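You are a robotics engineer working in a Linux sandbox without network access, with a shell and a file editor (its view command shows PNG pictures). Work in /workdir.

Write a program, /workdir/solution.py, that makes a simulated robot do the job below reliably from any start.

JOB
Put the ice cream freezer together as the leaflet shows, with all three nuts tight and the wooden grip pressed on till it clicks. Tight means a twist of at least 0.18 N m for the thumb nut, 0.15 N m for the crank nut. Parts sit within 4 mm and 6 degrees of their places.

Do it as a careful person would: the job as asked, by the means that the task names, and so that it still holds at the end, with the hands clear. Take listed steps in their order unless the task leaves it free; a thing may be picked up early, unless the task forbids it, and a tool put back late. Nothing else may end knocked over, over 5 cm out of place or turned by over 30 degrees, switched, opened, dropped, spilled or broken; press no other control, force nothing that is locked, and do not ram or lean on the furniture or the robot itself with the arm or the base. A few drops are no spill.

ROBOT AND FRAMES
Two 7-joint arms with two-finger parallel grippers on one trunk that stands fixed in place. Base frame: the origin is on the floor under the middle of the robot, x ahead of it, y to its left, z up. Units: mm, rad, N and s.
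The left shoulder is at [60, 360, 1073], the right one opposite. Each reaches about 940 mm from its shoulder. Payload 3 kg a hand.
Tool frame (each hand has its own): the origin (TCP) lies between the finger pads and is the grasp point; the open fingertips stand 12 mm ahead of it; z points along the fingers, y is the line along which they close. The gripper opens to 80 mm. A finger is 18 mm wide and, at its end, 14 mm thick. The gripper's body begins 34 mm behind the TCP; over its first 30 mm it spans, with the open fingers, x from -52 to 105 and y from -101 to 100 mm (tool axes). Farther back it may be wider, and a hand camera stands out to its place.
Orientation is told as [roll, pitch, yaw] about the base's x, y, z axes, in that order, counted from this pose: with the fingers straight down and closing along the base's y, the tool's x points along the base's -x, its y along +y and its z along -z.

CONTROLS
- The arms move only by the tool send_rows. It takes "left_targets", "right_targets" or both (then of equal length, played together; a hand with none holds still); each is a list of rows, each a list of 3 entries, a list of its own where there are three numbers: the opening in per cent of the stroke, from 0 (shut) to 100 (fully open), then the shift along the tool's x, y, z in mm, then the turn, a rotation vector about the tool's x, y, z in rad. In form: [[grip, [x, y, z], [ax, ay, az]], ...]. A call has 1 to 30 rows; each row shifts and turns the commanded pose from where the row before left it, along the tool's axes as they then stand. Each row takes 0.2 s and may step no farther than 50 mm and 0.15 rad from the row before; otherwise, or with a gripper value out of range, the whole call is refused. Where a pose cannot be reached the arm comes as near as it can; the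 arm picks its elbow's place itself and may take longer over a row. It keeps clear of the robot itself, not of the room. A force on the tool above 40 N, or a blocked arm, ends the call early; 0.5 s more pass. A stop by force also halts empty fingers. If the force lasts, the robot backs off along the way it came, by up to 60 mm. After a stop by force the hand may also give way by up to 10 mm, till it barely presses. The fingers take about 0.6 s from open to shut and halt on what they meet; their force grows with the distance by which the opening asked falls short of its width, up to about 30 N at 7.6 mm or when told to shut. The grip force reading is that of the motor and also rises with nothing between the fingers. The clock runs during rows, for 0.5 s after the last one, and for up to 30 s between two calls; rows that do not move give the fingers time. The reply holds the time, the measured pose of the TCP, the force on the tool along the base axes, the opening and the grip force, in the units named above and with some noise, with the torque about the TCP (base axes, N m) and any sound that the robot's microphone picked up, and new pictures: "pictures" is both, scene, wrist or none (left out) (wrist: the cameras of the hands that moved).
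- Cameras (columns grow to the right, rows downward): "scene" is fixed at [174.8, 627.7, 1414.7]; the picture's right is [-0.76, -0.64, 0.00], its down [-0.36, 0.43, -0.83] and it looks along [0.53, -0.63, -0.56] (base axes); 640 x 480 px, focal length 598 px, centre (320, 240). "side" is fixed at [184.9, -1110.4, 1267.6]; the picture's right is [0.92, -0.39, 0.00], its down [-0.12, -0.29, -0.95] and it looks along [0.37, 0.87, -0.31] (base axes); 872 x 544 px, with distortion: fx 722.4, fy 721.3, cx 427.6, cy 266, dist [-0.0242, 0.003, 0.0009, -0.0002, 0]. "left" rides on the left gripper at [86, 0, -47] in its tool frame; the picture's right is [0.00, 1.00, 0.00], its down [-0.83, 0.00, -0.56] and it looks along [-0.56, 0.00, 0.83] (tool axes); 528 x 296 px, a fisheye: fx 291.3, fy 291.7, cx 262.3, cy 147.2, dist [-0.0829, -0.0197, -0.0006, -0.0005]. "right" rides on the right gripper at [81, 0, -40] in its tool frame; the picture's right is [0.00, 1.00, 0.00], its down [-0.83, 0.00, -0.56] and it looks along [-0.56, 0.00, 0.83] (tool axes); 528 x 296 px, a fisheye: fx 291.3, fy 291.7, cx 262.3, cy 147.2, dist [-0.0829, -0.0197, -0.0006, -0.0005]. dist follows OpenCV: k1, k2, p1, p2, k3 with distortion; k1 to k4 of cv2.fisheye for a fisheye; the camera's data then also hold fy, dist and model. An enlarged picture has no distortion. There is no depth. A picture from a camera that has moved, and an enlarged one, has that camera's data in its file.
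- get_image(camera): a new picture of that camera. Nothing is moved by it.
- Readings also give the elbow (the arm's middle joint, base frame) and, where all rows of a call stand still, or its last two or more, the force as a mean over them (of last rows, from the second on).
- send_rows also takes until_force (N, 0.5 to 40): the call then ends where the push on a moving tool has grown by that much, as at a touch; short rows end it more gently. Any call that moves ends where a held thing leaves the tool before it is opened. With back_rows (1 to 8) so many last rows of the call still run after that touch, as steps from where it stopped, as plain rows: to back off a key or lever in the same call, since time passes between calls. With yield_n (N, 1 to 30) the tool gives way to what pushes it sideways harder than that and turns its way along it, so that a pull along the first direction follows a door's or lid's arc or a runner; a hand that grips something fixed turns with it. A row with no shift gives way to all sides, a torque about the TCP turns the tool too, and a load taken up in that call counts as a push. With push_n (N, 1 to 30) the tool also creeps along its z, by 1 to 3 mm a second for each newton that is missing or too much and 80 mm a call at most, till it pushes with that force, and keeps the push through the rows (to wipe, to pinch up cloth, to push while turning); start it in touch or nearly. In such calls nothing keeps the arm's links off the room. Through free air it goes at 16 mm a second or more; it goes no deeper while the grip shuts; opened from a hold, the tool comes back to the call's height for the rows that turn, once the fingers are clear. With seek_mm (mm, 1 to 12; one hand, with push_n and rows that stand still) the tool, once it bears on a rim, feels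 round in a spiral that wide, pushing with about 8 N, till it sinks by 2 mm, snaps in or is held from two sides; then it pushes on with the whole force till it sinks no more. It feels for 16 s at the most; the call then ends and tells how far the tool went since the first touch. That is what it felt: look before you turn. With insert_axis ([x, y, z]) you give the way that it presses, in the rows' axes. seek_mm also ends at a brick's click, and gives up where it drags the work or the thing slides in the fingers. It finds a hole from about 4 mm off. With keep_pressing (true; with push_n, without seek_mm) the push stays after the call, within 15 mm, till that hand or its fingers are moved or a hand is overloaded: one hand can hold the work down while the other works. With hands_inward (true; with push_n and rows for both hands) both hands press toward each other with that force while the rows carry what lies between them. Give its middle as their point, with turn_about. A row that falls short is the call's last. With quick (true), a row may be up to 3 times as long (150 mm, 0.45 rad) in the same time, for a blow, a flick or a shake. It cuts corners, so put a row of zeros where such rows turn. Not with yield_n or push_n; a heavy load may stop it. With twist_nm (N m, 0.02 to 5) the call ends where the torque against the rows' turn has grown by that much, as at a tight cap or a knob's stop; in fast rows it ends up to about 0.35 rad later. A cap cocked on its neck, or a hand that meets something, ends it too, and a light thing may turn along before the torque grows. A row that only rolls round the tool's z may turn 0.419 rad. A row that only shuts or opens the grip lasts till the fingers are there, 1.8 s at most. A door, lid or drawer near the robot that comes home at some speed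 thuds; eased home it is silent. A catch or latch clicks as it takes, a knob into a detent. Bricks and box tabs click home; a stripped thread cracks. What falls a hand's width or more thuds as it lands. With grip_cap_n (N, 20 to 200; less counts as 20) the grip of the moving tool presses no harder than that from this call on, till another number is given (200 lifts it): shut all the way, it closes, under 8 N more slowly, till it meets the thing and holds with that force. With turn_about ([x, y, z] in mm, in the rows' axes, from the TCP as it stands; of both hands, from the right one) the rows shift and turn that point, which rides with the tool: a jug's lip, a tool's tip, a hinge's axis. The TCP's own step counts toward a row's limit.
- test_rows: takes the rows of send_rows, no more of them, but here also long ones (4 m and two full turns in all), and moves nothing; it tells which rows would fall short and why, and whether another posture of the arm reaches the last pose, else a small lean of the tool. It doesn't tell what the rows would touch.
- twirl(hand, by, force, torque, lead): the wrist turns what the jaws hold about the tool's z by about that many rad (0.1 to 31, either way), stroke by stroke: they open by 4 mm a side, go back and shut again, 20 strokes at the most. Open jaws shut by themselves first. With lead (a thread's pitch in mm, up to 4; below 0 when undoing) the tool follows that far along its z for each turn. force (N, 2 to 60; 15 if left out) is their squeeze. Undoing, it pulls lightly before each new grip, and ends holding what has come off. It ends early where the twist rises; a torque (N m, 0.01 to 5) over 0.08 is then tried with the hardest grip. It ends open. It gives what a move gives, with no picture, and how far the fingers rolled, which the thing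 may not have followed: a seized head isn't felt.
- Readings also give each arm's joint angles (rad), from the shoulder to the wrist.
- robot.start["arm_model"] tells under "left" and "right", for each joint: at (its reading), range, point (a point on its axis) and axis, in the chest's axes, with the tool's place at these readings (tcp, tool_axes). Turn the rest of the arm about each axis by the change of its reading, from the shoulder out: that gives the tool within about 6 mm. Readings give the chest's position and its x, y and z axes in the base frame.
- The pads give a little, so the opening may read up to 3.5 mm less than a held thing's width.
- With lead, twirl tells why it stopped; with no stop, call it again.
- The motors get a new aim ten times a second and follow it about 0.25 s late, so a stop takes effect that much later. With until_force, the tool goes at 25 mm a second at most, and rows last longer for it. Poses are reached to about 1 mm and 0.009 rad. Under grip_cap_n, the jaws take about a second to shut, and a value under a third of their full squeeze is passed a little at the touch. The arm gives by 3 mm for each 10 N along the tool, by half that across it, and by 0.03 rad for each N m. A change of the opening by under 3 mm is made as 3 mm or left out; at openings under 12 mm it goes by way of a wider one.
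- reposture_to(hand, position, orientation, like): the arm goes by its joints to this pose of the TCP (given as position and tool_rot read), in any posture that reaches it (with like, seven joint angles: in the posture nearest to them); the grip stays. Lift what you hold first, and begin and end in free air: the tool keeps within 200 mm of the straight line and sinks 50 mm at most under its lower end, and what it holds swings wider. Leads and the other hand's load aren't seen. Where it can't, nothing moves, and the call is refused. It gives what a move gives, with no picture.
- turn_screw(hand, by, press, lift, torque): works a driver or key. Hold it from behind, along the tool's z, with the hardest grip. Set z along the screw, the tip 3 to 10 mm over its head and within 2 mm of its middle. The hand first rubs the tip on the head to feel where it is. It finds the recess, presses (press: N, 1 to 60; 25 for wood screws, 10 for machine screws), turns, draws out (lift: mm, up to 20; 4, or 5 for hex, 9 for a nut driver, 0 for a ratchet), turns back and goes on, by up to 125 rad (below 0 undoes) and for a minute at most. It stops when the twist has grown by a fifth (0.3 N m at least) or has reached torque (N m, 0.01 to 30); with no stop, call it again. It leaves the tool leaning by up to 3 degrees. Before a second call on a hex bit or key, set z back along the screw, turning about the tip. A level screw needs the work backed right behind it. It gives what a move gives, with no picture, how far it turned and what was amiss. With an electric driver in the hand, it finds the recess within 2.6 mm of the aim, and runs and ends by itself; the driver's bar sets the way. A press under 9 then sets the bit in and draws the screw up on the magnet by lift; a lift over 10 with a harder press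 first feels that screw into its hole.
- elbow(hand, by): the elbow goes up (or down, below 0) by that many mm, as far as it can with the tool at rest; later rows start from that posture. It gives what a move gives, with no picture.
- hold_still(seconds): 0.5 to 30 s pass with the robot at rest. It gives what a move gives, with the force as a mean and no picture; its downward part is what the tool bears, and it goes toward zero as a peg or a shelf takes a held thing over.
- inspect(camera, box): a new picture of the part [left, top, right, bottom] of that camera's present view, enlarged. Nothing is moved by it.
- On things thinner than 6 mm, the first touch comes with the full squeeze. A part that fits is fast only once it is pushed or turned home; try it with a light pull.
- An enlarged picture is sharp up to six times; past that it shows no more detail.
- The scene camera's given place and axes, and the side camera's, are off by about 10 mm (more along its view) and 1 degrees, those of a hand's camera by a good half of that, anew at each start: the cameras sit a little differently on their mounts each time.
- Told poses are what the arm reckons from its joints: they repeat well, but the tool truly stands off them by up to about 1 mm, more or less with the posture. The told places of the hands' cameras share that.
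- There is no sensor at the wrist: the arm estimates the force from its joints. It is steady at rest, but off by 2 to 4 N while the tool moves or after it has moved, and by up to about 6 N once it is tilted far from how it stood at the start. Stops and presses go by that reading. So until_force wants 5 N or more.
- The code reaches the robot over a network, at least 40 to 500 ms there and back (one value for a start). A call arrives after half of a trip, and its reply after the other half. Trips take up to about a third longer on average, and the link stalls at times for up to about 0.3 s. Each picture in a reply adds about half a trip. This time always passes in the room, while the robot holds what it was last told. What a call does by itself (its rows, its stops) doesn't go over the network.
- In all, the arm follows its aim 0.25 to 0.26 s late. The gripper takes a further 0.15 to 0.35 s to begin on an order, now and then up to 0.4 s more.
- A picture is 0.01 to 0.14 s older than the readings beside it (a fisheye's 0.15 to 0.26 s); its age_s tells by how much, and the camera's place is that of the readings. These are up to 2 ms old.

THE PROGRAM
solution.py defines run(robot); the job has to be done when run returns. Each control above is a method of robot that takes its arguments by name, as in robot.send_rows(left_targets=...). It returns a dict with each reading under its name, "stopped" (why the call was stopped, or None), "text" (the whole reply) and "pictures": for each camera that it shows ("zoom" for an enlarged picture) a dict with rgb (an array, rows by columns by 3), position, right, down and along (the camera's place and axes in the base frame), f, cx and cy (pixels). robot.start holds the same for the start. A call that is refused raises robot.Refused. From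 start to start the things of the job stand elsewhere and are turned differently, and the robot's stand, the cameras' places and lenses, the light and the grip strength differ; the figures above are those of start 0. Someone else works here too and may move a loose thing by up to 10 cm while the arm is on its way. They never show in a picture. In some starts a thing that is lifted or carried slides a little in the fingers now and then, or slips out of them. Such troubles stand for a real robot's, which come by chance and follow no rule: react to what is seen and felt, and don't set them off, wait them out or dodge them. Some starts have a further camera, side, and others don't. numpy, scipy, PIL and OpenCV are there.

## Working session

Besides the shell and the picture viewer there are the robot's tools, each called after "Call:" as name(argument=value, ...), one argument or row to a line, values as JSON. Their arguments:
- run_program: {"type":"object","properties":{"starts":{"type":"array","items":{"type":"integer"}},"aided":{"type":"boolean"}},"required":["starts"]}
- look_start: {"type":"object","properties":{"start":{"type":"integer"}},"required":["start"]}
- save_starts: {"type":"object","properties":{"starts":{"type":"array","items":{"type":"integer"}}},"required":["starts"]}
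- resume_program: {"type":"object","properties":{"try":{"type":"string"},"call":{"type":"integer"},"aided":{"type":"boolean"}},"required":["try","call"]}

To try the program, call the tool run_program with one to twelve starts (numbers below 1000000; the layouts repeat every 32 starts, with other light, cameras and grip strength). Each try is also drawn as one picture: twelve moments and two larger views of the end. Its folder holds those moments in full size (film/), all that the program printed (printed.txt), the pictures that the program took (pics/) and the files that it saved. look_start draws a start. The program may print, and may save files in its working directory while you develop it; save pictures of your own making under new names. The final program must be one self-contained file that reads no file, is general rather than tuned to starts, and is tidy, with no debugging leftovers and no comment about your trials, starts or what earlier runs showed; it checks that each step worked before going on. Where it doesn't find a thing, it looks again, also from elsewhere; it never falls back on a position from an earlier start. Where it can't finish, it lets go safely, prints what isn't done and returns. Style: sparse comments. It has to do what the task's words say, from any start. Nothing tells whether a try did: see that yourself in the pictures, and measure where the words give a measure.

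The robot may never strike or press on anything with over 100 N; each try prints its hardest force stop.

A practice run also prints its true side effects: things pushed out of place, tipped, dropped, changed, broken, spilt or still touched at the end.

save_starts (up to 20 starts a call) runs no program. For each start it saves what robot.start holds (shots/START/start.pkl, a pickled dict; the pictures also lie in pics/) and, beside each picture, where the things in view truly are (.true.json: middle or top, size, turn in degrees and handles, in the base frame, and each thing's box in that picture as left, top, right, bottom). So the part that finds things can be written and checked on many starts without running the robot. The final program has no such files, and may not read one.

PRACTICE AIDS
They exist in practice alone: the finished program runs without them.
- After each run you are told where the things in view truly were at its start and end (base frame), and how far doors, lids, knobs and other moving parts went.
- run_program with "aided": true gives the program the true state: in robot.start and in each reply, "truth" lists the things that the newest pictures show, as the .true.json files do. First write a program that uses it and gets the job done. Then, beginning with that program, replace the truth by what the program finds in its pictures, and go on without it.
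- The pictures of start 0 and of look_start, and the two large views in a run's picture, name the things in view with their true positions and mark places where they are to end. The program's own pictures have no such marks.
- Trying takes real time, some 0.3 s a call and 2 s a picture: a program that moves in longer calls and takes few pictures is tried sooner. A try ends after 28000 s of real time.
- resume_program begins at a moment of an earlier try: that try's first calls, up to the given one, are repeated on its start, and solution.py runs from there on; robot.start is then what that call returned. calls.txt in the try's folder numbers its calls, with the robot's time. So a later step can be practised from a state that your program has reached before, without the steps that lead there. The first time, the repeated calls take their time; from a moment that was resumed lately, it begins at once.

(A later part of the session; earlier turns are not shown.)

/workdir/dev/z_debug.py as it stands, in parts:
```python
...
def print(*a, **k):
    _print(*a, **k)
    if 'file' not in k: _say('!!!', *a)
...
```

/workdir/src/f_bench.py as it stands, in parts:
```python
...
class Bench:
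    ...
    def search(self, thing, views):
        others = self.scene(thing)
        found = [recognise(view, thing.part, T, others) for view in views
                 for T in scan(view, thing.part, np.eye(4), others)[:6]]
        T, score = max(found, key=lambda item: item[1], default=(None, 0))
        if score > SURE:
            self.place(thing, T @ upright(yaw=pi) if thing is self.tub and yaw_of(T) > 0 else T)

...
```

```bash
cd /workdir; cat src/g_job.py; cat dev/z_debug.py 2>/dev/null || cat src/z_debug.py; cat dev/build.py
```

```text
# ---------------------------------------------------------------- the leaflet's steps

CRANK_YAW = -pi / 3
THREAD = 6


class Joint:
    """How a thing goes to its seat in the tub's frame.

    At `clear` above the seat it moves freely, and held `aside` it lets the camera see the guides
    within `span` of the seat. Each stage is a guide to follow and the height to go down to.
    """

    def __init__(self, thing, seat, clear, aside, span, *stages):
        self.thing, self.seat, self.stages = thing, seat, stages
        self.clear, self.aside, self.span = clear, aside, span
        self.guides = list(dict.fromkeys(guide for guide, _ in stages))

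    def goal(self, turn, guide=None, rise=0.0):
        seats = [g.T @ inv(g.seat) @ self.seat for g in (guide or self.guides[-1], self.guides[-1])]
        return upright(*seats[0][:3, 3] + UP * rise, yaw_of(seats[1]) + turn)

    def peeks(self, T):
        return [shifted(T, UP * self.clear + side * self.aside * T[:3, 1]) for side in (1, -1)]

    def focus(self, guide):
        P = guide.skin
        P = P[norm(P[:, :2] - self.goal(0, guide)[:2, 3], axis=1) < self.span]
        return P[P[:, 2] > P[:, 2].max() - 45]


class Job(Bench):
    def steps(self):
        tub, can, dasher, crank = self.tub, self.can, self.dasher, self.crank
        arm = upright(z=178, yaw=CRANK_YAW)

        def mounting(thing, *joint):
            return f'mounting the {thing.part.name}', partial(self.mount, Joint(thing, *joint))

        yield 'finding the parts', self.get_bearings
        yield 'drawing the tub within reach', self.draw_tub
        yield mounting(can, upright(z=20), 155, 30, 120, (tub, 17), (tub, 0))
        yield mounting(dasher, upright(z=23, yaw=CRANK_YAW), 152, 45, 45, (can, 121), (can, 60), (can, 0))
        yield mounting(self.lid, upright(z=130), 90, 62, 45, (dasher, 80), (dasher, 40), (can, 20), (can, 10))
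        yield mounting(self.bridge, upright(z=135), 82, 40, 120, (dasher, 50), (dasher, 31), (tub, 28), (tub, 0))
        for nut, x in zip(self.thumb_nuts, (102, -102)):
            yield mounting(nut, upright(x, z=148), 28, 30, 20, (tub, 16), (tub, 0))
            yield 'tightening the thumb nut', partial(self.tighten_thumb_nut, nut)
        yield mounting(crank, arm, 42, 35, 10, (dasher, 31), (dasher, 14), (dasher, 0))
        yield mounting(self.crank_nut, upright(z=196), 28, 35, 10, (dasher, 13), (dasher, 0))
        yield 'tightening the crank nut', self.tighten_crank_nut
        yield mounting(self.grip, arm @ upright(80, z=13), 40, 32, 15, (crank, 29), (crank, 0))
        yield 'pressing the wooden grip on', self.press_grip
        yield 'setting the crank as shown', self.set_crank

    def site_strain(self, site):
        """Both hands work over the tub's middle, and the right one brings a nut to either stud."""
        jobs = [(self.left, 0, 330), (self.right, 0, 300), (self.right, 102, 200), (self.right, -102, 200)]
        return sum(hand.strain(tool_pose(apply(site, (x, 0, z)), hand.easy_yaw(site))) for hand, x, z in jobs)

    def draw_tub(self):
        tub = self.tub
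        self.find(tub)
        if self.site is None:
            hearts = np.array([t.heart for t in self.others(tub) if t.seat is None])
            sites = [upright(x, y, TABLE, yaw_of(tub.T) + turn)
                     for x, y, turn in grid(np.arange(660, 761, 10), spread(50, 10), spread(0.3, 0.15))]
            self.site = min(sites, key=lambda S: self.site_strain(S) + 0.1 * norm((S - tub.T)[:3, 3])
                            + 20 * abs(yaw_of(inv(S) @ tub.T))
                            + 0.3 * (190 - off_way(hearts, tub.T[:3, 3], S[:3, 3])).clip(0).sum())
        for _ in range(8):
            blocking = [t for t in self.others(tub) if t.seat is None and self.blocks_site(t)]
            if not blocking:
                break
            self.move_aside(max(blocking, key=lambda t: t.top))
        P = self.obstacles(tub)
        options = [(effort + self.effort(hand, hold, self.site @ hold.T, P), hand, hold)
                   for effort, hand, hold in self.grasps(tub, P)]
        effort, hand, hold = min(options, key=lambda option: option[0], default=(np.inf, None, None))
        if effort == np.inf:
            raise Trouble('there is no way to take hold of the tub')
        self.take(hand, tub, hold)
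        hand.go(upright(*self.site[:2, 3], tub.T[2, 3], yaw_of(self.site)) @ inv(hand.carried), pace=8, within=3)
        self.let_go(hand)
        tub.T = upright(*tub.T[:2, 3], TABLE, yaw_of(tub.T))

    def blocks_site(self, thing):
        """Whether the thing is in the tub's way, or could not be taken from beside the freezer."""
        tall = thing.top > TABLE + 120
        if off_way(thing.skin, self.tub.T[:3, 3], self.site[:3, 3]).min() < (128 if tall else 98):
            return True
        if norm((thing.heart - self.site[:3, 3])[:2]) > 250 or thing in (self.can, self.bridge):
            return False
        freezer = [TUB.shape.skin] + ([] if tall else [BRIDGE.shape.skin + 135 * UP, DASHER.shape.skin + 23 * UP])
        return not any(hold.firm for _, _, hold in self.grasps(thing, apply(self.site, np.vstack(freezer)), 12))

    def plan(self, joint):
        """The easiest way to take the thing and mount it: hand, hold and the turn about its seat."""
        thing, P = joint.thing, self.obstacles(joint.thing)
        turns = np.arange(0, 2 * pi - 0.01, thing.part.period or pi / 12)
        last = joint.stages[-1][1]
        best, choice = np.inf, None
        for effort, hand, hold in self.grasps(thing, P):
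            if effort >= best:
                break
            for turn in turns if hold.firm else ():
                T = joint.goal(turn) @ hold.T
                total = effort + max(hand.strain(peek) for peek in joint.peeks(T))
                if total < best:
                    total += self.effort(hand, hold, shifted(T, UP * last), P, 0.5, (0, 25, joint.clear))
                if total < best:
                    best, choice = total, (hand, hold, turn)
        return choice

    def mount(self, joint):
        thing = joint.thing
        for _ in range(4):
            if thing.lost or thing.on_table:
                self.find(thing)
            choice = self.plan(joint)
            if choice:
                break
            self.move_aside(thing)
        else:
            raise Trouble(f'there is no way to mount the {thing.part.name}')
        hand, hold, turn = choice
        self.take(hand, thing, hold)
        for _ in range(3):
            self.take_aim(hand, joint, turn)
            if self.insert(hand, joint, turn):
                break
        else:
            raise Trouble(f'the {thing.part.name} does not go on')
        self.let_go(hand)
        self.confirm(hand, joint, turn)

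    def confirm(self, hand, joint, turn):
        thing, goal = joint.thing, joint.goal(0)
        thing.T, views = goal, []
        P = thing.skin[thing.skin[:, 2] > thing.top - 45]
        for T in joint.peeks(joint.goal(turn) @ hand.hold.T):
            hand.go(raised(hand.T, T[2, 3]), T)
            views.append(hand.look(P, 10))
        self.measure(hand, thing, views, P.mean(0), rise=8, lean=0.1 if thing in (self.lid, self.crank) else 0.002)
        error = (thing.T - goal)[:3, 3]
        if norm(error[:2]) > 3.5 or abs(error[2]) > 3 or lean_of(thing.T) > (0.2 if thing is self.crank else 0.06):
            raise Trouble(f'the {thing.part.name} does not sit properly')
        thing.seat = joint.seat

    def take_aim(self, hand, joint, turn):
        """Measures the guides and the thing in the hand, from either side of the seat."""
        thing, views = joint.thing, {t: [] for t in (joint.thing, *joint.guides)}
        for k, T in enumerate(joint.peeks(joint.goal(turn) @ inv(hand.carried))):
            hand.go(T) if k else self.travel(hand, T)
            views[thing].append(hand.look(apply(hand.T @ hand.carried, thing.part.shape.skin), 6))
            for guide in joint.guides:
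                views[guide].append(hand.look(joint.focus(guide), 10))
        turns = spread(0.12, 0.04)[:, None] * [0, 1, 0]
        hand.carried, agreement = locate(views.pop(thing), thing.part.shape, hand.carried, np.zeros(3), (4, 0, 6), turns,
                                         (1, 0.3, 1, 0.01, 0.03, 0.01), riding=True)
        if agreement < 0.5:
            raise Trouble(f'the {thing.part.name} has shifted in the fingers')
        for guide in joint.guides[::-1]:
            for view in views[guide]:
                view.covers.append((thing.part.shape, view.tool @ hand.carried))
            self.measure(hand, guide, views[guide], joint.focus(guide).mean(0))

    def insert(self, hand, joint, turn):
        """Lowers the thing stage by stage; tells whether it came down to its seat."""
        def pose(guide, rise):
            return joint.goal(turn, guide, rise) @ inv(hand.carried)

        hand.go(pose(joint.guides[0], joint.clear))
        hand.go(pose(*joint.stages[0]), within=0.35, pace=15)
        for guide, rise in joint.stages[1:]:
            goal = pose(guide, rise)
            if hand.feel(shifted(goal, UP * (-4 if rise == 0 else 0))) and hand.T[2, 3] > goal[2, 3] + 2.5:
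                hand.go(raised(hand.T, pose(guide, joint.clear)[2, 3]), pace=10)
                return False
        return True

    def regard(self, hand, thing, T, **slack):
        """Measures a mounted thing on the way down to tool pose T."""
        views = []
        for rise in (90, 35):
            hand.go(shifted(T, UP * rise)) if views else self.travel(hand, shifted(T, UP * rise))
            views.append(hand.look(thing.skin, 10))
        self.measure(hand, thing, views, thing.heart, **slack)

    def screw(self, hand, nut, yaw, sweep, twist):
        """Turns the nut down in strokes round the tool's yaw, till it takes well over the twist."""
        hand.hold = nut.part.holds[0]
        hand.jaws = opening = hand.hold.width + 9
        self.regard(hand, nut, tool_pose(nut.T[:3, 3] + 17 * UP, yaw), rise=6)
        seated = self.tub.T[2, 3] + nut.seat[2, 3] - THREAD
        free_strokes = int((nut.T[2, 3] - seated - 1.5) * 2 * pi / sweep)
        T = tool_pose(nut.T[:3, 3] + 14.5 * UP, yaw + sweep / 2)
        hand.go(shifted(T, UP * 24), within=0.5)
        if hand.feel(T):
            raise Trouble(f'something is in the way of the fingers at the {nut.part.name}')
        hand.go(T, within=0.6)
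        hand.send(hand.twist(0, sweep))
        if not hand.holding:
            raise Trouble(f'the fingers missed the {nut.part.name}')
        for _ in range(min(free_strokes, int(5 * 2 * pi / sweep)) // 2):
            hand.send((hand.twist(opening, -sweep) + hand.twist(0, sweep)) * 2)
        felt = [0.0]
        while np.mean(felt[-2:]) < twist + 0.07:
            if len(felt) > 36:
                raise Trouble(f'the {nut.part.name} does not get tight')
            if len(felt) > 1:
                stroke = 0.6 if felt[-1] > 0.13 else sweep
                hand.send(hand.twist(opening, -stroke) + hand.twist(0, stroke))
            felt.append(hand.let_twist_go(opening))
        hand.go(shifted(hand.T, UP * 50), pace=15)
        nut.T[2, 3] = seated

    def tighten(self, nut, hand, yaw, sweep, twist, lever, width):
        """The other hand stands round the lever like a fork, so that nothing turns along with the nut."""
        fork = self.left if hand is self.right else self.right
        x, y, _ = self.tub.T[:3, 3] - lever
        T = tool_pose(lever, np.arctan2(y, x), 0.85)
        back = shifted(T, -45 * T[:3, 2])
        self.call_up(fork)
        fork.jaws = width + 20
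        self.travel(fork, back, within=0.8)
        try:
            if fork.feel(T):
                raise Trouble(f'something is in the way of the {fork.name} fingers')
            fork.grip(width + 4)
            self.screw(hand, nut, yaw, sweep, twist)
        finally:
            fork.grip(width + 20)
            fork.go(back, pace=10)
        self.park(hand)

    def tighten_thumb_nut(self, nut):
        x, y, _ = (self.tub.T - nut.T)[:3, 3]
        ear = apply(self.tub.T, (-1.04 * nut.seat[0, 3], 0, 134))
        self.tighten(nut, self.left if y < 0 else self.right, np.arctan2(y, x), 2.2, 0.18, ear, 28)

    def regard_crank(self):
        self.call_up(self.right)
        self.right.jaws = 60
        T = tool_pose(apply(self.crank.T, (50, 0, 60)), yaw_of(self.crank.T) + pi)
        self.regard(self.right, self.crank, T, reach=10, rise=6, lean=0.1)

    def tighten_crank_nut(self):
        self.regard_crank()
        crank, nut = self.crank, self.crank_nut
        self.tighten(nut, self.left, yaw_of(crank.T), 1.6, 0.15, apply(crank.T, (80, 0, 9)), 25)
        crank.T = upright(*nut.T[:3, 3] - 12 * UP, yaw_of(crank.T))
        self.regard_crank()

    def press_grip(self):
        hand, grip, yaw = self.right, self.grip, yaw_of(self.crank.T) + pi
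        self.call_up(hand)
        hand.jaws = 40
        self.regard(hand, grip, tool_pose(grip.T[:3, 3] + 35 * UP, yaw))
        hand.grip(0)
        T = tool_pose(apply(grip.T, (0, 0, 54)), yaw)
        hand.go(shifted(T, UP * 8), within=0.5)
        self.link.heard, free = '', hand.reading('contact_force')[2]
        hand.feel(shifted(T, UP * -10), 6)
        for _ in range(25):
            hand.send(hand.rows([upright(z=1)] * 2 + [np.eye(4)] * 2))
            if hand.reading('contact_force')[2] - free > (24 if self.link.heard else 33):
                break
        else:
            raise Trouble('the wooden grip does not bear a press')
        hand.go(shifted(T, UP * 40), pace=10)

    def set_crank(self):
        """Leads the crank by its wooden grip to where the leaflet shows it."""
        hand, crank = self.right, self.crank
        self.find(self.tub)
        for _ in range(3):
            self.regard_crank()
            error = wrap(yaw_of(self.tub.T) + CRANK_YAW - yaw_of(crank.T))
            if abs(error) < 0.04:
                return
            hub, hold = upright(*crank.T[:3, 3], yaw_of(crank.T)), tool_pose((80, 0, 47), pi)
            hand.jaws = 44
            hand.go(shifted(hub @ hold, UP * 30), within=0.8)
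            if hand.feel(hub @ hold):
                raise Trouble('something is in the way of the fingers at the wooden grip')
            hand.grip(28)
            hand.go(hub @ upright(yaw=error + 0.01 * np.sign(error)) @ hold, pace=5, within=1)
            hand.grip(44)
            hand.go(shifted(hand.T, UP * 40))
            crank.T = hub @ upright(yaw=error)
            self.grip.T = crank.T @ upright(80, z=12)
        raise Trouble('the crank does not stay where it is led')

    def work(self):
        steps = list(self.steps())
        for k, (name, step) in enumerate(steps):
            if not self.attempt(name, step):
                print('Not done:', ', '.join(name for name, _ in steps[k:]))
                break
        for hand in self.hands:
            self.park(hand)

    def attempt(self, name, step):
        for _ in range(4):
            try:
                step()
                return True
            except Trouble as trouble:
                print(f'While {name}: {trouble}.')
                self.recover()
        return False


def run(robot):
    Job(robot).work()


# ================================================================ debug hooks
import pickle, time, traceback
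np.set_printoptions(precision=2, suppress=True, linewidth=200)
_J = {}
_LOG = None
_print = print
def print(*a, **k):
    _print(*a, **k)
    if 'file' not in k: _say('!!!', *a)
def _p(T): return f'[{T[0,3]:.1f} {T[1,3]:.1f} {T[2,3]:.1f} y{np.degrees(yaw_of(T)):.1f} l{np.degrees(lean_of(T)):.1f}]'
def _t(T): return _p(T @ frame(DOWNWARD))
def _say(*a):
    j = _J.get('j'); print(f"{j.link.readings['clock']:.0f} c{_J.get('n',0)}" if j else '', *a, file=_LOG, flush=True)
def _wrap(cls, name, before=None, after=None):
    f = getattr(cls, name)
    def g(self, *a, **k):
        if before: before(self, *a, **k)
        r = f(self, *a, **k)
        if after: after(self, r, *a, **k)
        return r
    setattr(cls, name, g)
def _call(self, r, control, **k):
    _J['n'] = _J.get('n', 0) + 1
    if r.get('heard'): _say('   HEARD', r['heard'])
    if r.get('stopped') and 'until_force' not in k: _say('   STOP', r['stopped'][:150])
    if control != 'inspect':
        x = [l[:300] for l in r['text'].split('\n') if not l.startswith(('left_','right_','chest','clock','stopped in row','heard')) and l.strip() and 'joints allow' not in l]
        if x: _say('   TEXT', x)
_wrap(Link, 'call', after=_call)
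_wrap(Job, 'attempt', lambda s, name, step: (_J.update(j=s), _say('=====', name, time.strftime('%H:%M:%S'), round(time.process_time())), _snap(s)))
def _snap(s):
    st = dict(things=[(t.T, t.seat, t.lost) for t in s.things], site=s.site, mounts=[(h.mount.guess, h.mount.offset) for h in s.hands], jaws=[h.jaws for h in s.hands], lens=[{k: v for k, v in h.lens.items() if k != 'rgb'} for h in s.hands])
    pickle.dump(st, open(f"state{_J.get('n',0)}.pkl", 'wb'))
_wrap(Bench, 'get_bearings', after=lambda s, r: [_say(h.name, h.mount.offset * [1,1,1,100,100,100]) for h in s.hands])
_wrap(Bench, 'search', after=lambda s, r, t, v: _say('search', t.part.name, 'LOST' if t.lost else _p(t.T), round(_J.pop('best', 0), 2)))
_wrap(Bench, 'take', lambda s, h, t, o: _say('take', h.name, t.part.name, _p(t.T), 'tool', _t(t.T @ o.T)), lambda s, r, h, t, o: _say('  held', h.reading('opening'), h.reading('contact_force'), _p(o.T @ h.carried)))
_wrap(Bench, 'set_down', after=lambda s, r, h, p: _say('set down', _t(h.T)))
_wrap(Job, 'draw_tub', after=lambda s, r: _say('site', _p(s.site), 'tub', _p(s.tub.T)))
_wrap(Job, 'take_aim', after=lambda s, r, h, j, turn: _say('  in hand', _p(h.hold.T @ h.carried), 'goals', *[_p(j.goal(turn, g)) for g in j.guides]))
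_wrap(Hand, 'feel', lambda s, T, *a: _J.update(f0=s.reading('contact_force')), lambda s, r, T, *a: _say('  feel', 'TOUCH' if r else 'free', _t(s.T), 'off', s.T[:3, 3] - T[:3, 3], 'F', s.reading('contact_force') - _J['f0'], 'o', s.reading('opening')))
_wrap(Hand, 'let_twist_go', lambda s, o: _J.update(o=s.reading('opening'), f=s.reading('contact_force')), lambda s, r, o: _say(f"  twist {r:.2f} o {_J['o']}", _J['f'] - s.reading('contact_force')))
_wrap(Job, 'confirm', after=lambda s, r, h, j, turn: _say('  confirmed', (j.thing.T - j.goal(0))[:3, 3], _p(j.thing.T)))
_wrap(Job, 'press_grip', after=lambda s, r: _say('  pressed', s.link.heard))
_locate, _recognise = locate, recognise
def recognise(view, part, T, others):
    _J['quiet'] = True; r = _recognise(view, part, T, others); _J['quiet'] = False
    _J['best'] = max(_J.get('best', 0), r[1]); return r
def locate(views, shape, T, pivot, reach, turns, slack, riding=False, behind=()):
    r = _locate(views, shape, T, pivot, reach, turns, slack, riding, behind)
    if not _J.get('quiet'):
        name = [t.part.name for t in _J['j'].things if t.part.shape is shape][0]; k = _J['k'] = _J.get('k', 0) + 1
        d = apply(r[0] @ inv(T), pivot) - pivot
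        _say(f"  fit{k} {name}{' (held)' if riding else ''} agree {r[1]:.2f} shift", d, 'turn', np.degrees(turn_of((r[0] @ inv(T))[:3, :3])))
        ims = []
        for v in views:
            W = (v.tool if riding else np.eye(4)) @ r[0]; im = v.rgb[..., ::-1].copy()
            P = apply(W, v.outline(shape, W)[0]); P = P[~v.covered(P, behind)]
            for q in v.project(P):
                if abs(q).max() < 3000: cv2.circle(im, tuple(np.round(q * 16).astype(int)), 14, (0, 255, 0), -1, cv2.LINE_AA, 4)
            ims.append(im)
        cv2.imwrite(f'fit{k:03d}.jpg', np.hstack(ims))
        if SAVE: pickle.dump(dict(name=name, T=T, pivot=pivot, reach=reach, turns=turns, slack=slack, riding=riding, result=r, behind=[([t.part.name for t in _J['j'].things if t.part.shape is s][0], G) for s, G in behind],
            views=[dict(png=cv2.imencode('.jpg', v.rgb, [1, 97])[1], f=v.f, centre=v.centre, tool=v.tool, mount=v.mount.T, opening=v.opening, load=v.covers[1][1] if len(v.covers) > 1 else None) for v in views], held=[h.load.part.name for h in _J['j'].hands if h.load]), open(f'fit{k:03d}.pkl', 'wb'))
    return r
_wrap(Hand, 'view', after=lambda s, r, box: setattr(r, 'opening', s.reading('opening')))
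SAVE = True
def run(robot):
    global _LOG
    _LOG = open('log.txt', 'w'); _J['t0'] = time.time()
    try:
        if RESUME:
            st = pickle.loads(RESUME[0]); robot.start['pictures'] = {n: dict(l, rgb=np.zeros((296, 528, 3))) for n, l in zip(('left', 'right'), st['lens'])}
            for k, v in robot.hold_still(seconds=0.5).items():
                if k != 'pictures': robot.start[k] = v
        j = Job(robot)
        if RESUME:
            for t, (T, seat, lost) in zip(j.things, st['things']): t.T, t.seat, t.lost = T, seat, lost
            for h, (g, o), jaws in zip(j.hands, st['mounts'], st['jaws']): h.mount = Placement(g, h.mount.slack); h.mount.offset = o; h.jaws = jaws
            j.site = st['site']; steps = list(j.steps())[RESUME[1]:RESUME[2]]; j.steps = lambda: steps
        j.work(); _say('END')
    except Exception:
        print(traceback.format_exc()[-600:])
"""build.py [final] | [resume RUN CALL FIRST LAST] ; extra patch in dev/patch.py if 'patch' given"""
import glob,sys
a=sys.argv[1:];s=''.join(open(f).read() for f in sorted(glob.glob('/workdir/src/[a-y]_*.py')))
if 'final' not in a:
    s+=open('/workdir/dev/z_debug.py').read()
    s+='RESUME = '+(repr((open(f'/workdir/runs/{a[1]}/state{a[2]}.pkl','rb').read(),int(a[3]),int(a[4]))) if a and a[0]=='resume' else 'None')+'\n'
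    if 'patch' in a: s+=open('/workdir/dev/patch.py').read()
compile(s,'solution.py','exec');open('/workdir/solution.py','w').write(s);print(len(s.split('\n')),'lines')
```

```bash
cd /workdir; ls runs | tail -20; ls runs/025_start0 | head -30; grep -v "^.*  fit" runs/025_start0/log.txt | cut -c1-220 | tail -120
```

```text
021_start0
022_start0
023_start0
023_start1
024_start0
024_start2
024_start3
024_start5
025_start0
025_start10
025_start11
025_start12
025_start13
025_start2
025_start4
025_start5
025_start6
025_start7
025_start8
025_start9
calls.txt
film
film.png
fit001.jpg
fit001.pkl
fit002.jpg
fit002.pkl
fit003.jpg
fit003.pkl
fit004.jpg
fit004.pkl
fit005.jpg
fit005.pkl
fit006.jpg
fit006.pkl
fit007.jpg
fit007.pkl
fit008.jpg
fit008.pkl
fit009.jpg
fit009.pkl
fit010.jpg
fit010.pkl
fit011.jpg
fit011.pkl
fit012.jpg
fit012.pkl
fit013.jpg
fit013.pkl
fit014.jpg
987 c508    TEXT ['stops so far: 1, the hardest at 40 N']
987 c508   twist 0.17 o 25.5 [-2.  -0.8  0.1]
990 c509    TEXT ['stops so far: 1, the hardest at 40 N']
991 c510    TEXT ['stops so far: 1, the hardest at 40 N']
991 c510   twist 0.14 o 25.5 [ 1.3 -1.4  0. ]
994 c511    TEXT ['stops so far: 1, the hardest at 40 N']
995 c512    TEXT ['stops so far: 1, the hardest at 40 N']
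995 c512   twist 0.04 o 25.5 [0.  0.4 1.2]
999 c513    TEXT ['stops so far: 1, the hardest at 40 N']
1000 c514    TEXT ['stops so far: 1, the hardest at 40 N']
1000 c514   twist 0.06 o 25.5 [ 3.4 -1.7  0.5]
1005 c515    TEXT ['stops so far: 1, the hardest at 40 N']
1006 c516    TEXT ['stops so far: 1, the hardest at 40 N']
1006 c516   twist -0.05 o 25.5 [ 1.9 -1.4  0.3]
1010 c517    TEXT ['stops so far: 1, the hardest at 40 N']
1011 c518    TEXT ['stops so far: 1, the hardest at 40 N']
1011 c518   twist 0.15 o 25.5 [-0.5  1.4  0.2]
1014 c519    TEXT ['stops so far: 1, the hardest at 40 N']
1015 c520    TEXT ['stops so far: 1, the hardest at 40 N']
1015 c520   twist 0.00 o 25.5 [-4.2  1.7  4.5]
1019 c521    TEXT ['stops so far: 1, the hardest at 40 N']
1021 c522    TEXT ['stops so far: 1, the hardest at 40 N']
1021 c522   twist 0.03 o 25.5 [0.5 0.6 0.6]
1025 c523    TEXT ['stops so far: 1, the hardest at 40 N']
1026 c524    TEXT ['stops so far: 1, the hardest at 40 N']
1026 c524   twist 0.20 o 25.5 [ 2.8 -1.7  0. ]
1028 c525    TEXT ['stops so far: 1, the hardest at 40 N']
1030 c526    TEXT ['stops so far: 1, the hardest at 40 N']
1030 c526   twist -0.01 o 25.5 [ 0.3 -1.1  0. ]
1034 c527    TEXT ['stops so far: 1, the hardest at 40 N']
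1036 c528    TEXT ['stops so far: 1, the hardest at 40 N']
1036 c528   twist 0.08 o 25.5 [-0.5  0.  -0.3]
1040 c529    TEXT ['stops so far: 1, the hardest at 40 N']
1041 c530    TEXT ['stops so far: 1, the hardest at 40 N']
1041 c530   twist -0.01 o 25.5 [ 1.4 -0.8  0.2]
1045 c531    TEXT ['stops so far: 1, the hardest at 40 N']
1046 c532    TEXT ['stops so far: 1, the hardest at 40 N']
1046 c532   twist 0.03 o 25.5 [-0.3  0.2 -0.2]
1050 c533    TEXT ['stops so far: 1, the hardest at 40 N']
1052 c534    TEXT ['stops so far: 1, the hardest at 40 N']
1052 c534   twist 0.02 o 25.5 [ 0.4 -1.5  0. ]
1053 c535    TEXT ['stops so far: 1, the hardest at 40 N']
1055 c536    TEXT ['stops so far: 1, the hardest at 40 N']
1055 c536 !!! While tightening the thumb nut: the thumb nut does not get tight.
1056 c537    TEXT ['stops so far: 1, the hardest at 40 N']
1057 c538    TEXT ['stops so far: 1, the hardest at 40 N']
1059 c539    TEXT ['stops so far: 1, the hardest at 40 N']
1060 c540    TEXT ['stops so far: 1, the hardest at 40 N']
1066 c541    TEXT ['stops so far: 1, the hardest at 40 N']
1068 c542    TEXT ['stops so far: 1, the hardest at 40 N']
1071 c543    TEXT ['stops so far: 1, the hardest at 40 N']
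1071 c543   feel free [714.8 -107.5 874.1 y104.3 l48.5] off [-0.25  0.05 -0.48] F [-0.8  0.  -0.7] o 48.0
1072 c544    TEXT ['stops so far: 1, the hardest at 40 N']
1076 c545    TEXT ['stops so far: 1, the hardest at 40 N']
1077 c546    TEXT ['stops so far: 1, the hardest at 40 N']
1078 c547    TEXT ['stops so far: 1, the hardest at 40 N']
1079 c549    TEXT ['stops so far: 1, the hardest at 40 N']
1080 c550    TEXT ['stops so far: 1, the hardest at 40 N']
1084 c552    TEXT ['stops so far: 1, the hardest at 40 N']
1085 c553    TEXT ['stops so far: 1, the hardest at 40 N']
1086 c554    TEXT ['stops so far: 1, the hardest at 40 N']
1086 c555    TEXT ['stops so far: 1, the hardest at 40 N']
1088 c556    TEXT ['stops so far: 1, the hardest at 40 N']
1088 c556   feel free [666.2 92.1 897.1 y-12.0 l0.0] off [-0.05 -0.06  0.41] F [-1.8 -0.2 -0.5] o 34.5
1089 c557    TEXT ['stops so far: 1, the hardest at 40 N']
1091 c558    TEXT ['stops so far: 1, the hardest at 40 N']
1093 c559    TEXT ['stops so far: 1, the hardest at 40 N']
1093 c559   twist 0.11 o 25.5 [ 2.1 -1.2  1.6]
1097 c560    TEXT ['stops so far: 1, the hardest at 40 N']
1098 c561    TEXT ['stops so far: 1, the hardest at 40 N']
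1098 c561   twist 0.13 o 25.5 [ 2.2 -1.4 -0.1]
1102 c562    TEXT ['stops so far: 1, the hardest at 40 N']
1104 c563    TEXT ['stops so far: 1, the hardest at 40 N']
1104 c563   twist 0.21 o 25.5 [-0.5 -0.3  0. ]
1106 c564    TEXT ['stops so far: 1, the hardest at 40 N']
1108 c565    TEXT ['stops so far: 1, the hardest at 40 N']
1108 c565   twist 0.22 o 25.5 [ 0.5  0.  -0.1]
1110 c566    TEXT ['stops so far: 1, the hardest at 40 N']
1112 c567    TEXT ['stops so far: 1, the hardest at 40 N']
1112 c567   twist 0.15 o 25.5 [0.5 0.7 1.7]
1114 c568    TEXT ['stops so far: 1, the hardest at 40 N']
1115 c569    TEXT ['stops so far: 1, the hardest at 40 N']
1115 c569   twist 0.20 o 25.5 [-1.9  2.5  2.8]
1118 c570    TEXT ['stops so far: 1, the hardest at 40 N']
1119 c571    TEXT ['stops so far: 1, the hardest at 40 N']
1119 c571   twist 0.26 o 25.5 [ 2.1 -1.1 -0.1]
1122 c572    TEXT ['stops so far: 1, the hardest at 40 N']
1123 c573    TEXT ['stops so far: 1, the hardest at 40 N']
1123 c573   twist 0.20 o 25.5 [-0.3  0.7 -0.3]
1126 c574    TEXT ['stops so far: 1, the hardest at 40 N']
1127 c575    TEXT ['stops so far: 1, the hardest at 40 N']
1127 c575   twist 0.20 o 25.2 [-1.1  1.9  0. ]
1129 c576    TEXT ['stops so far: 1, the hardest at 40 N']
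1130 c577    TEXT ['stops so far: 1, the hardest at 40 N']
1130 c577   twist 0.00 o 25.5 [ 0.5 -1.4 -0.5]
1135 c578    STOP stopped in row 14 (left hand): the held thing left the tool; the commanded pose is now the measured one
1135 c578    TEXT ['stops so far: 1, the hardest at 40 N']
1136 c579    TEXT ['stops so far: 1, the hardest at 40 N']
1137 c580    TEXT ['stops so far: 1, the hardest at 40 N']
1137 c580 !!! While tightening the thumb nut: stopped in row 14 (left hand): the held thing left the tool; the commanded pose is now the measured one.
1139 c581    TEXT ['stops so far: 1, the hardest at 40 N']
1140 c582    TEXT ['stops so far: 1, the hardest at 40 N']
1141 c583    TEXT ['stops so far: 1, the hardest at 40 N']
1142 c584    TEXT ['stops so far: 1, the hardest at 40 N']
1148 c585    TEXT ['stops so far: 1, the hardest at 40 N']
1151 c586    TEXT ['stops so far: 1, the hardest at 40 N']
1152 c587    TEXT ['stops so far: 1, the hardest at 40 N']
1154 c588    TEXT ['stops so far: 1, the hardest at 40 N']
1154 c588   feel TOUCH [716.3 -112.1 878.1 y104.2 l48.7] off [ 1.25 -4.55  3.52] F [ 2.2 -1.1  0.3] o 48.0
1155 c589    TEXT ['stops so far: 1, the hardest at 40 N']
1156 c590    TEXT ['stops so far: 1, the hardest at 40 N']
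1156 c590 !!! While tightening the thumb nut: something is in the way of the right fingers.
1157 c591    TEXT ['stops so far: 1, the hardest at 40 N']
1158 c592    TEXT ['stops so far: 1, the hardest at 40 N']
1159 c593    TEXT ['stops so far: 1, the hardest at 40 N']
1161 c594    TEXT ['stops so far: 1, the hardest at 40 N']
1161 c594 !!! Not done: tightening the thumb nut, mounting the crank arm, mounting the crank nut, tightening the crank nut, mounting the wooden grip, pressing the wooden grip on, setting the crank as shown
1167 c595    TEXT ['stops so far: 1, the hardest at 40 N']
1168 c596    TEXT ['stops so far: 1, the hardest at 40 N']
1168 c596 END
```

```bash
cd /workdir; sed -i "s/'stopped in row','heard'))/'stopped in row','heard','stops so far'))/" dev/z_debug.py
cat > dev/tw.py <<'E'
import sys,re
for f in sys.argv[1:]:
    print('##',f); out=[]
    on=False
    for l in open(f+'/log.txt'):
        if '=====' in l:
            if out: print('   ',' '.join(out)); out=[]
            on='tighten' in l
            if on: print(l.strip()[:60])
        if not on: continue
        m=re.search(r'twist (\S+) o (\S+)',l)
        if m: out.append(m[1])
        elif '!!!' in l or 'STOP' in l or 'HEARD' in l:
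            if out: print('   ',' '.join(out)); out=[]
            print('  ',l.strip()[:150])
    if out: print('   ',' '.join(out))
E
python3 dev/tw.py runs/025_start{0,2,4,6,7,9,10,12}
```

```text
## runs/025_start0
426 c275 ===== tightening the thumb nut 17:30:23 118
    -0.01 0.02 -0.03 -0.01 -0.06 0.15 0.13 0.20 0.22 0.17 -0.07 0.08 -0.11 -0.06 0.08 0.15 0.10 -0.03 0.10 0.02 0.28 0.28
682 c384 ===== tightening the thumb nut 17:37:49 124
    -0.04 -0.02 -0.01 0.04 0.02 -0.04 0.02 0.12 -0.03 -0.01 0.01 0.02 -0.05 -0.02
   829 c436    STOP stopped in row 14 (left hand): the force on the tool passed its limit at 40 N (the readings are from after the stop); the commanded p
   832 c438 !!! While tightening the thumb nut: stopped in row 14 (left hand): the force on the tool passed its limit at 40 N (the readings are from afte
    -0.18 0.09 0.10 0.07 -0.03 -0.12 0.06 0.08 0.05 0.03 0.16 0.12 0.02 0.04 0.17 0.14 0.08 0.02 0.11 0.00 0.15 0.00 0.17 0.14 0.04 0.06 -0.05 0.15 0.00 0.03 0.20 -0.01 0.08 -0.01 0.03 0.02
   1055 c536 !!! While tightening the thumb nut: the thumb nut does not get tight.
    0.11 0.13 0.21 0.22 0.15 0.20 0.26 0.20 0.20 0.00
   1135 c578    STOP stopped in row 14 (left hand): the held thing left the tool; the commanded pose is now the measured one
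   1137 c580 !!! While tightening the thumb nut: stopped in row 14 (left hand): the held thing left the tool; the commanded pose is now the measured one.
   1156 c590 !!! While tightening the thumb nut: something is in the way of the right fingers.
   1161 c594 !!! Not done: tightening the thumb nut, mounting the crank arm, mounting the crank nut, tightening the crank nut, mounting the wooden grip, 
## runs/025_start2
540 c330 ===== tightening the thumb nut 17:32:39 134
    0.01 -0.02 -0.01 0.15 0.15 0.15 0.10 0.16 0.27 0.00 0.14 0.10 0.25 0.24 0.26
766 c426 ===== tightening the thumb nut 17:38:53 140
    0.10 -0.03 -0.02 -0.02 0.05 -0.01 -0.04 0.09 -0.14 -0.05 0.12 0.04 0.10 0.14 0.23 0.11 0.06 0.03 0.05 -0.08 0.18 0.10 -0.07 -0.03 0.19 0.24 0.11 0.14 0.19 0.23 0.05 0.22 0.13 0.17 0.21 0.20
   1029 c523 !!! While tightening the thumb nut: the thumb nut does not get tight.
    0.21 0.28 0.24
1201 c640 ===== tightening the crank nut 17:55:15 155
    -0.01 0.01 -0.01 0.00 0.00 0.02 -0.01 0.01 0.22 0.21 0.03 0.23 0.37
## runs/025_start4
524 c328 ===== tightening the thumb nut 17:33:16 129
    -0.02 -0.03 0.02 -0.02 0.03 0.19 0.04 0.00 0.07 -0.16 0.04 -0.07 -0.07 0.00 -0.02 0.12 0.03 -0.10 0.00 0.06 -0.05 0.16 -0.14 0.06 -0.04 -0.04 -0.05 -0.08 0.15 0.02 -0.08 -0.13 0.01 0.04 -0.02 0.05
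   822 c425 !!! While tightening the thumb nut: the thumb nut does not get tight.
    0.06 0.08 0.03 -0.01 0.07 0.05 0.03 -0.01 -0.10 -0.05 0.07 0.06 0.03 0.05 0.11 -0.12 0.03 0.03 0.00 0.00 0.01 -0.12 0.01 -0.02 0.05 0.04 0.06 0.02 -0.03 0.00 0.05 -0.07 0.05 0.08 -0.02 -0.01
   1070 c522 !!! While tightening the thumb nut: the thumb nut does not get tight.
    0.05 0.11 0.11 -0.05 0.05 -0.06 -0.08 -0.06 -0.04 -0.08 -0.05 -0.03 0.03 0.07 0.09 -0.04 0.20 0.02 -0.07 -0.11 0.09 0.01 0.13 -0.14 -0.11 -0.05 0.11 -0.02 -0.12 0.07 0.08 0.02 0.07 0.01 -0.05 0.05
   1312 c617 !!! While tightening the thumb nut: the thumb nut does not get tight.
    0.03 0.07 0.09 0.01 0.03 0.07 -0.06 0.03 0.00 0.08 0.00 -0.02 -0.16 -0.20 -0.18 0.02 -0.03 -0.04 -0.09 0.02 0.07 -0.13 -0.07 0.07 -0.07 -0.04 -0.12 -0.07 -0.03 0.04 -0.04 -0.05 0.02 0.07 0.09 -0.11
   1557 c716 !!! While tightening the thumb nut: the thumb nut does not get tight.
   1562 c720 !!! Not done: tightening the thumb nut, mounting the thumb nut, tightening the thumb nut, mounting the crank arm, mounting the crank nut, ti
## runs/025_start6
546 c329 ===== tightening the thumb nut 17:33:35 150
    -0.02 -0.06 -0.02 0.00 -0.01 -0.03 -0.04 -0.08 0.11 0.17 0.05 0.24 0.25 0.22 0.27 0.28
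777 c432 ===== tightening the thumb nut 17:39:47 157
    -0.02 -0.02 0.03 0.04 0.07 0.03 -0.14 0.19 0.14 0.16 0.26 0.12 0.25 0.37
1026 c560 ===== tightening the crank nut 17:46:50 172
    -0.06 0.15 0.02 0.00 -0.29 0.03 0.01 0.00 0.05 -0.02 0.14 0.19 0.27
## runs/025_start7
598 c295 ===== tightening the thumb nut 17:33:18 126
    0.03 0.02 -0.03 -0.02 0.05 0.23 0.20 0.18 0.18 0.32
832 c382 ===== tightening the thumb nut 17:40:04 132
    -0.02 -0.01 0.03 0.32 0.33
1193 c542 ===== tightening the crank nut 17:49:57 154
    0.00 0.08 -0.03 -0.09 -0.07 0.02 0.19 0.25
## runs/025_start9
510 c303 ===== tightening the thumb nut 17:32:40 124
    -0.02 -0.02 -0.03 -0.05 0.05 0.01 -0.03 0.22 0.06 0.46
714 c393 ===== tightening the thumb nut 17:38:02 131
    0.01 -0.01 0.00 -0.02 -0.23 0.13 0.25 0.10 0.22 0.08 0.26 0.26
990 c528 ===== tightening the crank nut 17:45:16 145
    -0.06 0.04 0.01 0.05 0.04 -0.03 -0.01 0.12 -0.04 0.08 0.31 0.56
## runs/025_start10
436 c279 ===== tightening the thumb nut 17:31:22 114
    -0.02 0.03 -0.02 -0.03 -0.14 0.00 0.13 0.11 0.18 0.04 0.29 0.15 0.29 0.35
651 c374 ===== tightening the thumb nut 17:38:25 119
    0.04 -0.01 -0.15 -0.15 -0.03 -0.03 -0.05 -0.03 0.02 -0.13 -0.01 0.09 0.00 0.24 0.21 0.19 0.18 0.31 -0.09 0.17 0.17 0.00 0.02 0.18 0.22 0.22 0.24 0.21
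   844 c453    STOP stopped in row 6 (left hand): the held thing left the tool; the commanded pose is now the measured one
   846 c455 !!! While tightening the thumb nut: stopped in row 6 (left hand): the held thing left the tool; the commanded pose is now the measured one.
   878 c474 !!! While tightening the thumb nut: the thumb nut is not where it was expected.
   905 c490 !!! While tightening the thumb nut: the thumb nut is not where it was expected.
   931 c506 !!! While tightening the thumb nut: the thumb nut is not where it was expected.
   936 c510 !!! Not done: tightening the thumb nut, mounting the crank arm, mounting the crank nut, tightening the crank nut, mounting the wooden grip, p
## runs/025_start12
476 c293 ===== tightening the thumb nut 17:30:56 123
    -0.02 0.00 -0.02 -0.02 0.00 0.26 0.32
682 c397 ===== tightening the thumb nut 17:36:49 132
    -0.02 -0.02 -0.01 0.22 0.41
921 c515 ===== tightening the crank nut 17:43:18 146
    -0.01 0.00 -0.01 0.03 -0.03 -0.01 0.18 0.01 0.05 0.19 0.25
```

```bash
cd /workdir; tail -30 runs/025_start0/printed.txt; head -30 runs/025_start0/calls.txt | cut -c1-200; ls runs/025_start0 | grep -v "^fit\|^state"
```

```text
While tightening the thumb nut: stopped in row 14 (left hand): the force on the tool passed its limit at 40 N (the readings are from after the stop); the commanded pose is now the measured one.
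While tightening the thumb nut: the thumb nut does not get tight.
While tightening the thumb nut: stopped in row 14 (left hand): the held thing left the tool; the commanded pose is now the measured one.
While tightening the thumb nut: something is in the way of the right fingers.
Not done: tightening the thumb nut, mounting the crank arm, mounting the crank nut, tightening the crank nut, mounting the wooden grip, pressing the wooden grip on, setting the crank as shown
1 0.1 s inspect
2 0.2 s inspect
3 1.7 s send_rows
4 3.2 s send_rows
5 5.0 s send_rows
6 6.1 s hold_still
7 6.2 s inspect
8 6.3 s inspect
9 10.2 s send_rows
10 11.3 s hold_still
11 11.4 s inspect
12 11.5 s inspect
13 44.3 s send_rows
14 46.2 s send_rows
15 47.3 s hold_still
16 47.3 s inspect
17 54.0 s send_rows
18 55.3 s send_rows
19 56.4 s hold_still
20 56.5 s inspect
21 63.2 s send_rows
22 65.0 s send_rows
23 69.0 s send_rows
24 70.1 s hold_still
25 70.1 s inspect
26 76.8 s send_rows
27 78.1 s send_rows
28 79.2 s hold_still
29 79.3 s inspect
30 86.1 s send_rows
calls.txt
film
film.png
log.txt
pics
printed.txt
solution.py
```

```bash
cd /workdir; grep -v "stops so far" runs/025_start4/log.txt | awk '/mounting the thumb nut/{f=1} f' | cut -c1-200 | head -75
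```

```text
470 c288 ===== mounting the thumb nut 17:31:54 123
479 c291 take right thumb nut [604.5 -212.5 740.0 y0.2 l0.0] tool [604.5 -212.5 757.0 y30.2 l0.0]
487 c294   fit33 thumb nut agree 0.92 shift [-0.94  0.6   0.59] turn [ 0.   -0.02 -0.  ]
490 c297   fit34 thumb nut agree 0.92 shift [ 0.05 -0.11  0.02] turn [-0.   -0.03 -0.32]
494 c301   feel free [602.8 -212.0 756.8 y29.6 l0.2] off [-0.82 -0.02 -0.81] F [ 1.4 -1.1  1.7] o 40.6
499 c306   held 25.2 [-1.   0.1  0.6] [0.1 0.0 0.5 y0.3 l0.3]
509 c314   fit35 thumb nut (held) agree 0.93 shift [ 0.61 -0.08 -0.35] turn [-1.34  0.05  0.  ]
509 c314   fit36 tub agree 0.95 shift [-1.05  0.34 -0.42] turn [ 0.06 -0.03 -0.06]
509 c314   in hand [-0.6 -0.0 0.9 y0.3 l1.1] goals [708.0 -56.7 888.2 y67.1 l0.0]
517 c320   feel TOUCH [707.8 -56.3 904.8 y96.7 l1.0] off [-0.1  -0.14  4.43] F [2.  0.7 0.8] o 25.2
524 c328   fit37 thumb nut agree 0.76 shift [-0.19 -0.39  0.36] turn [-0.   -0.01  1.74]
524 c328   confirmed [-0.19 -0.39  0.36] [707.8 -57.1 888.6 y-66.2 l0.0]
524 c328 ===== tightening the thumb nut 17:33:16 129
538 c331   feel free [629.5 136.8 873.6 y-67.8 l48.6] off [-0.27  0.69 -0.48] F [0.4 0.3 0.6] o 48.4
550 c339   fit38 thumb nut agree 0.90 shift [-0.05  0.19 -0.31] turn [ 0.01  0.02 -0.13]
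560 c344   feel free [707.8 -57.0 902.7 y175.0 l0.2] off [ 0.07 -0.09 -0.08] F [ 1.2  0.5 -1. ] o 34.2
615 c353   twist -0.02 o 24.9 [ 0.2 -0.3  0. ]
620 c355   twist -0.03 o 25.2 [ 0.5 -0.8  0.1]
626 c357   twist 0.02 o 25.2 [0.1 0.  0.5]
632 c359   twist -0.02 o 25.2 [ 0.  -0.8 -0.1]
637 c361   twist 0.03 o 24.9 [ 0.6 -0.2  0. ]
643 c363   twist 0.19 o 25.5 [ 0.3 -0.3  0.1]
647 c365   twist 0.04 o 25.5 [-0.3 -0.8  0.1]
654 c367   twist 0.00 o 24.9 [-1.2 -0.6 -1.7]
660 c369   twist 0.07 o 24.9 [ 1.3 -0.7  0.3]
666 c371   twist -0.16 o 24.9 [ 1.   1.6 -0.3]
671 c373   twist 0.04 o 24.9 [-0.9 -0.7  2.3]
677 c375   twist -0.07 o 24.9 [0.9 0.6 0.2]
685 c377   twist -0.07 o 24.9 [1.5 1.3 2.2]
692 c379   twist 0.00 o 24.9 [-1.5 -0.3  0.4]
698 c381   twist -0.02 o 25.2 [-1.3 -1.6  0. ]
704 c383   twist 0.12 o 25.2 [ 0.4 -1.6 -1. ]
710 c385   twist 0.03 o 25.2 [-1.6 -2.7  0.5]
715 c387   twist -0.10 o 25.2 [-0.7 -0.6  0.5]
722 c389   twist 0.00 o 25.2 [ 1.7  2.  -1.1]
728 c391   twist 0.06 o 25.2 [-0.9 -1.5  0.5]
735 c393   twist -0.05 o 25.2 [ 1.4  0.1 -1.1]
740 c395   twist 0.16 o 25.2 [ 1.7 -1.2  0.6]
745 c397   twist -0.14 o 25.2 [ 0.3 -1.8  0. ]
750 c399   twist 0.06 o 25.2 [-0.7 -1.6 -1. ]
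758 c401   twist -0.04 o 25.2 [0.3 0.9 1.2]
763 c403   twist -0.04 o 25.2 [-0.1  0.3  0. ]
769 c405   twist -0.05 o 25.2 [-0.2 -0.2  0. ]
775 c407   twist -0.08 o 25.2 [-0.8 -0.3  0.5]
781 c409   twist 0.15 o 25.2 [-2.8  1.7  1.4]
785 c411   twist 0.02 o 25.2 [-0.9 -1.   0.1]
791 c413   twist -0.08 o 25.2 [0.2 1.4 0.1]
796 c415   twist -0.13 o 25.2 [-0.4 -0.9 -0.5]
802 c417   twist 0.01 o 25.2 [-1.  -1.   0.1]
807 c419   twist 0.04 o 25.2 [ 0.9  1.3 -0.1]
813 c421   twist -0.02 o 25.2 [ 0.4  1.5 -0.4]
819 c423   twist 0.05 o 25.2 [-0.7 -0.2  0.7]
822 c425 !!! While tightening the thumb nut: the thumb nut does not get tight.
838 c434   feel free [629.4 136.4 874.1 y-67.7 l48.6] off [-0.37  0.29  0.02] F [ 0.6  0.8 -1.9] o 47.6
850 c442   fit39 thumb nut agree 0.91 shift [-1.36 -0.84 -5.97] turn [0. 0. 0.]
858 c447   feel free [706.0 -58.0 896.9 y174.7 l0.0] off [-0.37 -0.25  0.09] F [0.6 1.8 0. ] o 34.2
863 c450   twist 0.06 o 25.5 [-0.9 -1.2  1.7]
869 c452   twist 0.08 o 25.5 [-1.8 -1.9  1.6]
874 c454   twist 0.03 o 25.5 [0.6 0.2 0. ]
879 c456   twist -0.01 o 25.5 [0.8 0.3 0.1]
885 c458   twist 0.07 o 25.5 [-0.7 -1.4  0.4]
891 c460   twist 0.05 o 25.5 [-0.5 -1.1  0.5]
897 c462   twist 0.03 o 25.5 [-1.3 -0.7  0.6]
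903 c464   twist -0.01 o 25.5 [ 1.2  0.9 -0.2]
908 c466   twist -0.10 o 25.5 [-0.2 -0.1 -0.7]
914 c468   twist -0.05 o 25.5 [-0.9 -0.8 -0.5]
919 c470   twist 0.07 o 25.5 [ 0.4  1.  -0.3]
925 c472   twist 0.06 o 25.5 [-0.3  0.9  0.4]
931 c474   twist 0.03 o 25.5 [ 0.9 -0.9 -0.5]
938 c476   twist 0.05 o 25.5 [-0.4 -1.6 -0.5]
944 c478   twist 0.11 o 25.5 [-0.9  0.8  0.4]
951 c480   twist -0.12 o 25.5 [-1.4  1.5  5.2]
956 c482   twist 0.03 o 25.5 [-0.6 -0.9  0.7]
964 c484   twist 0.03 o 25.5 [0.6 1.7 0.5]
970 c486   twist 0.00 o 25.5 [ 1.1  1.1 -0.2]
```

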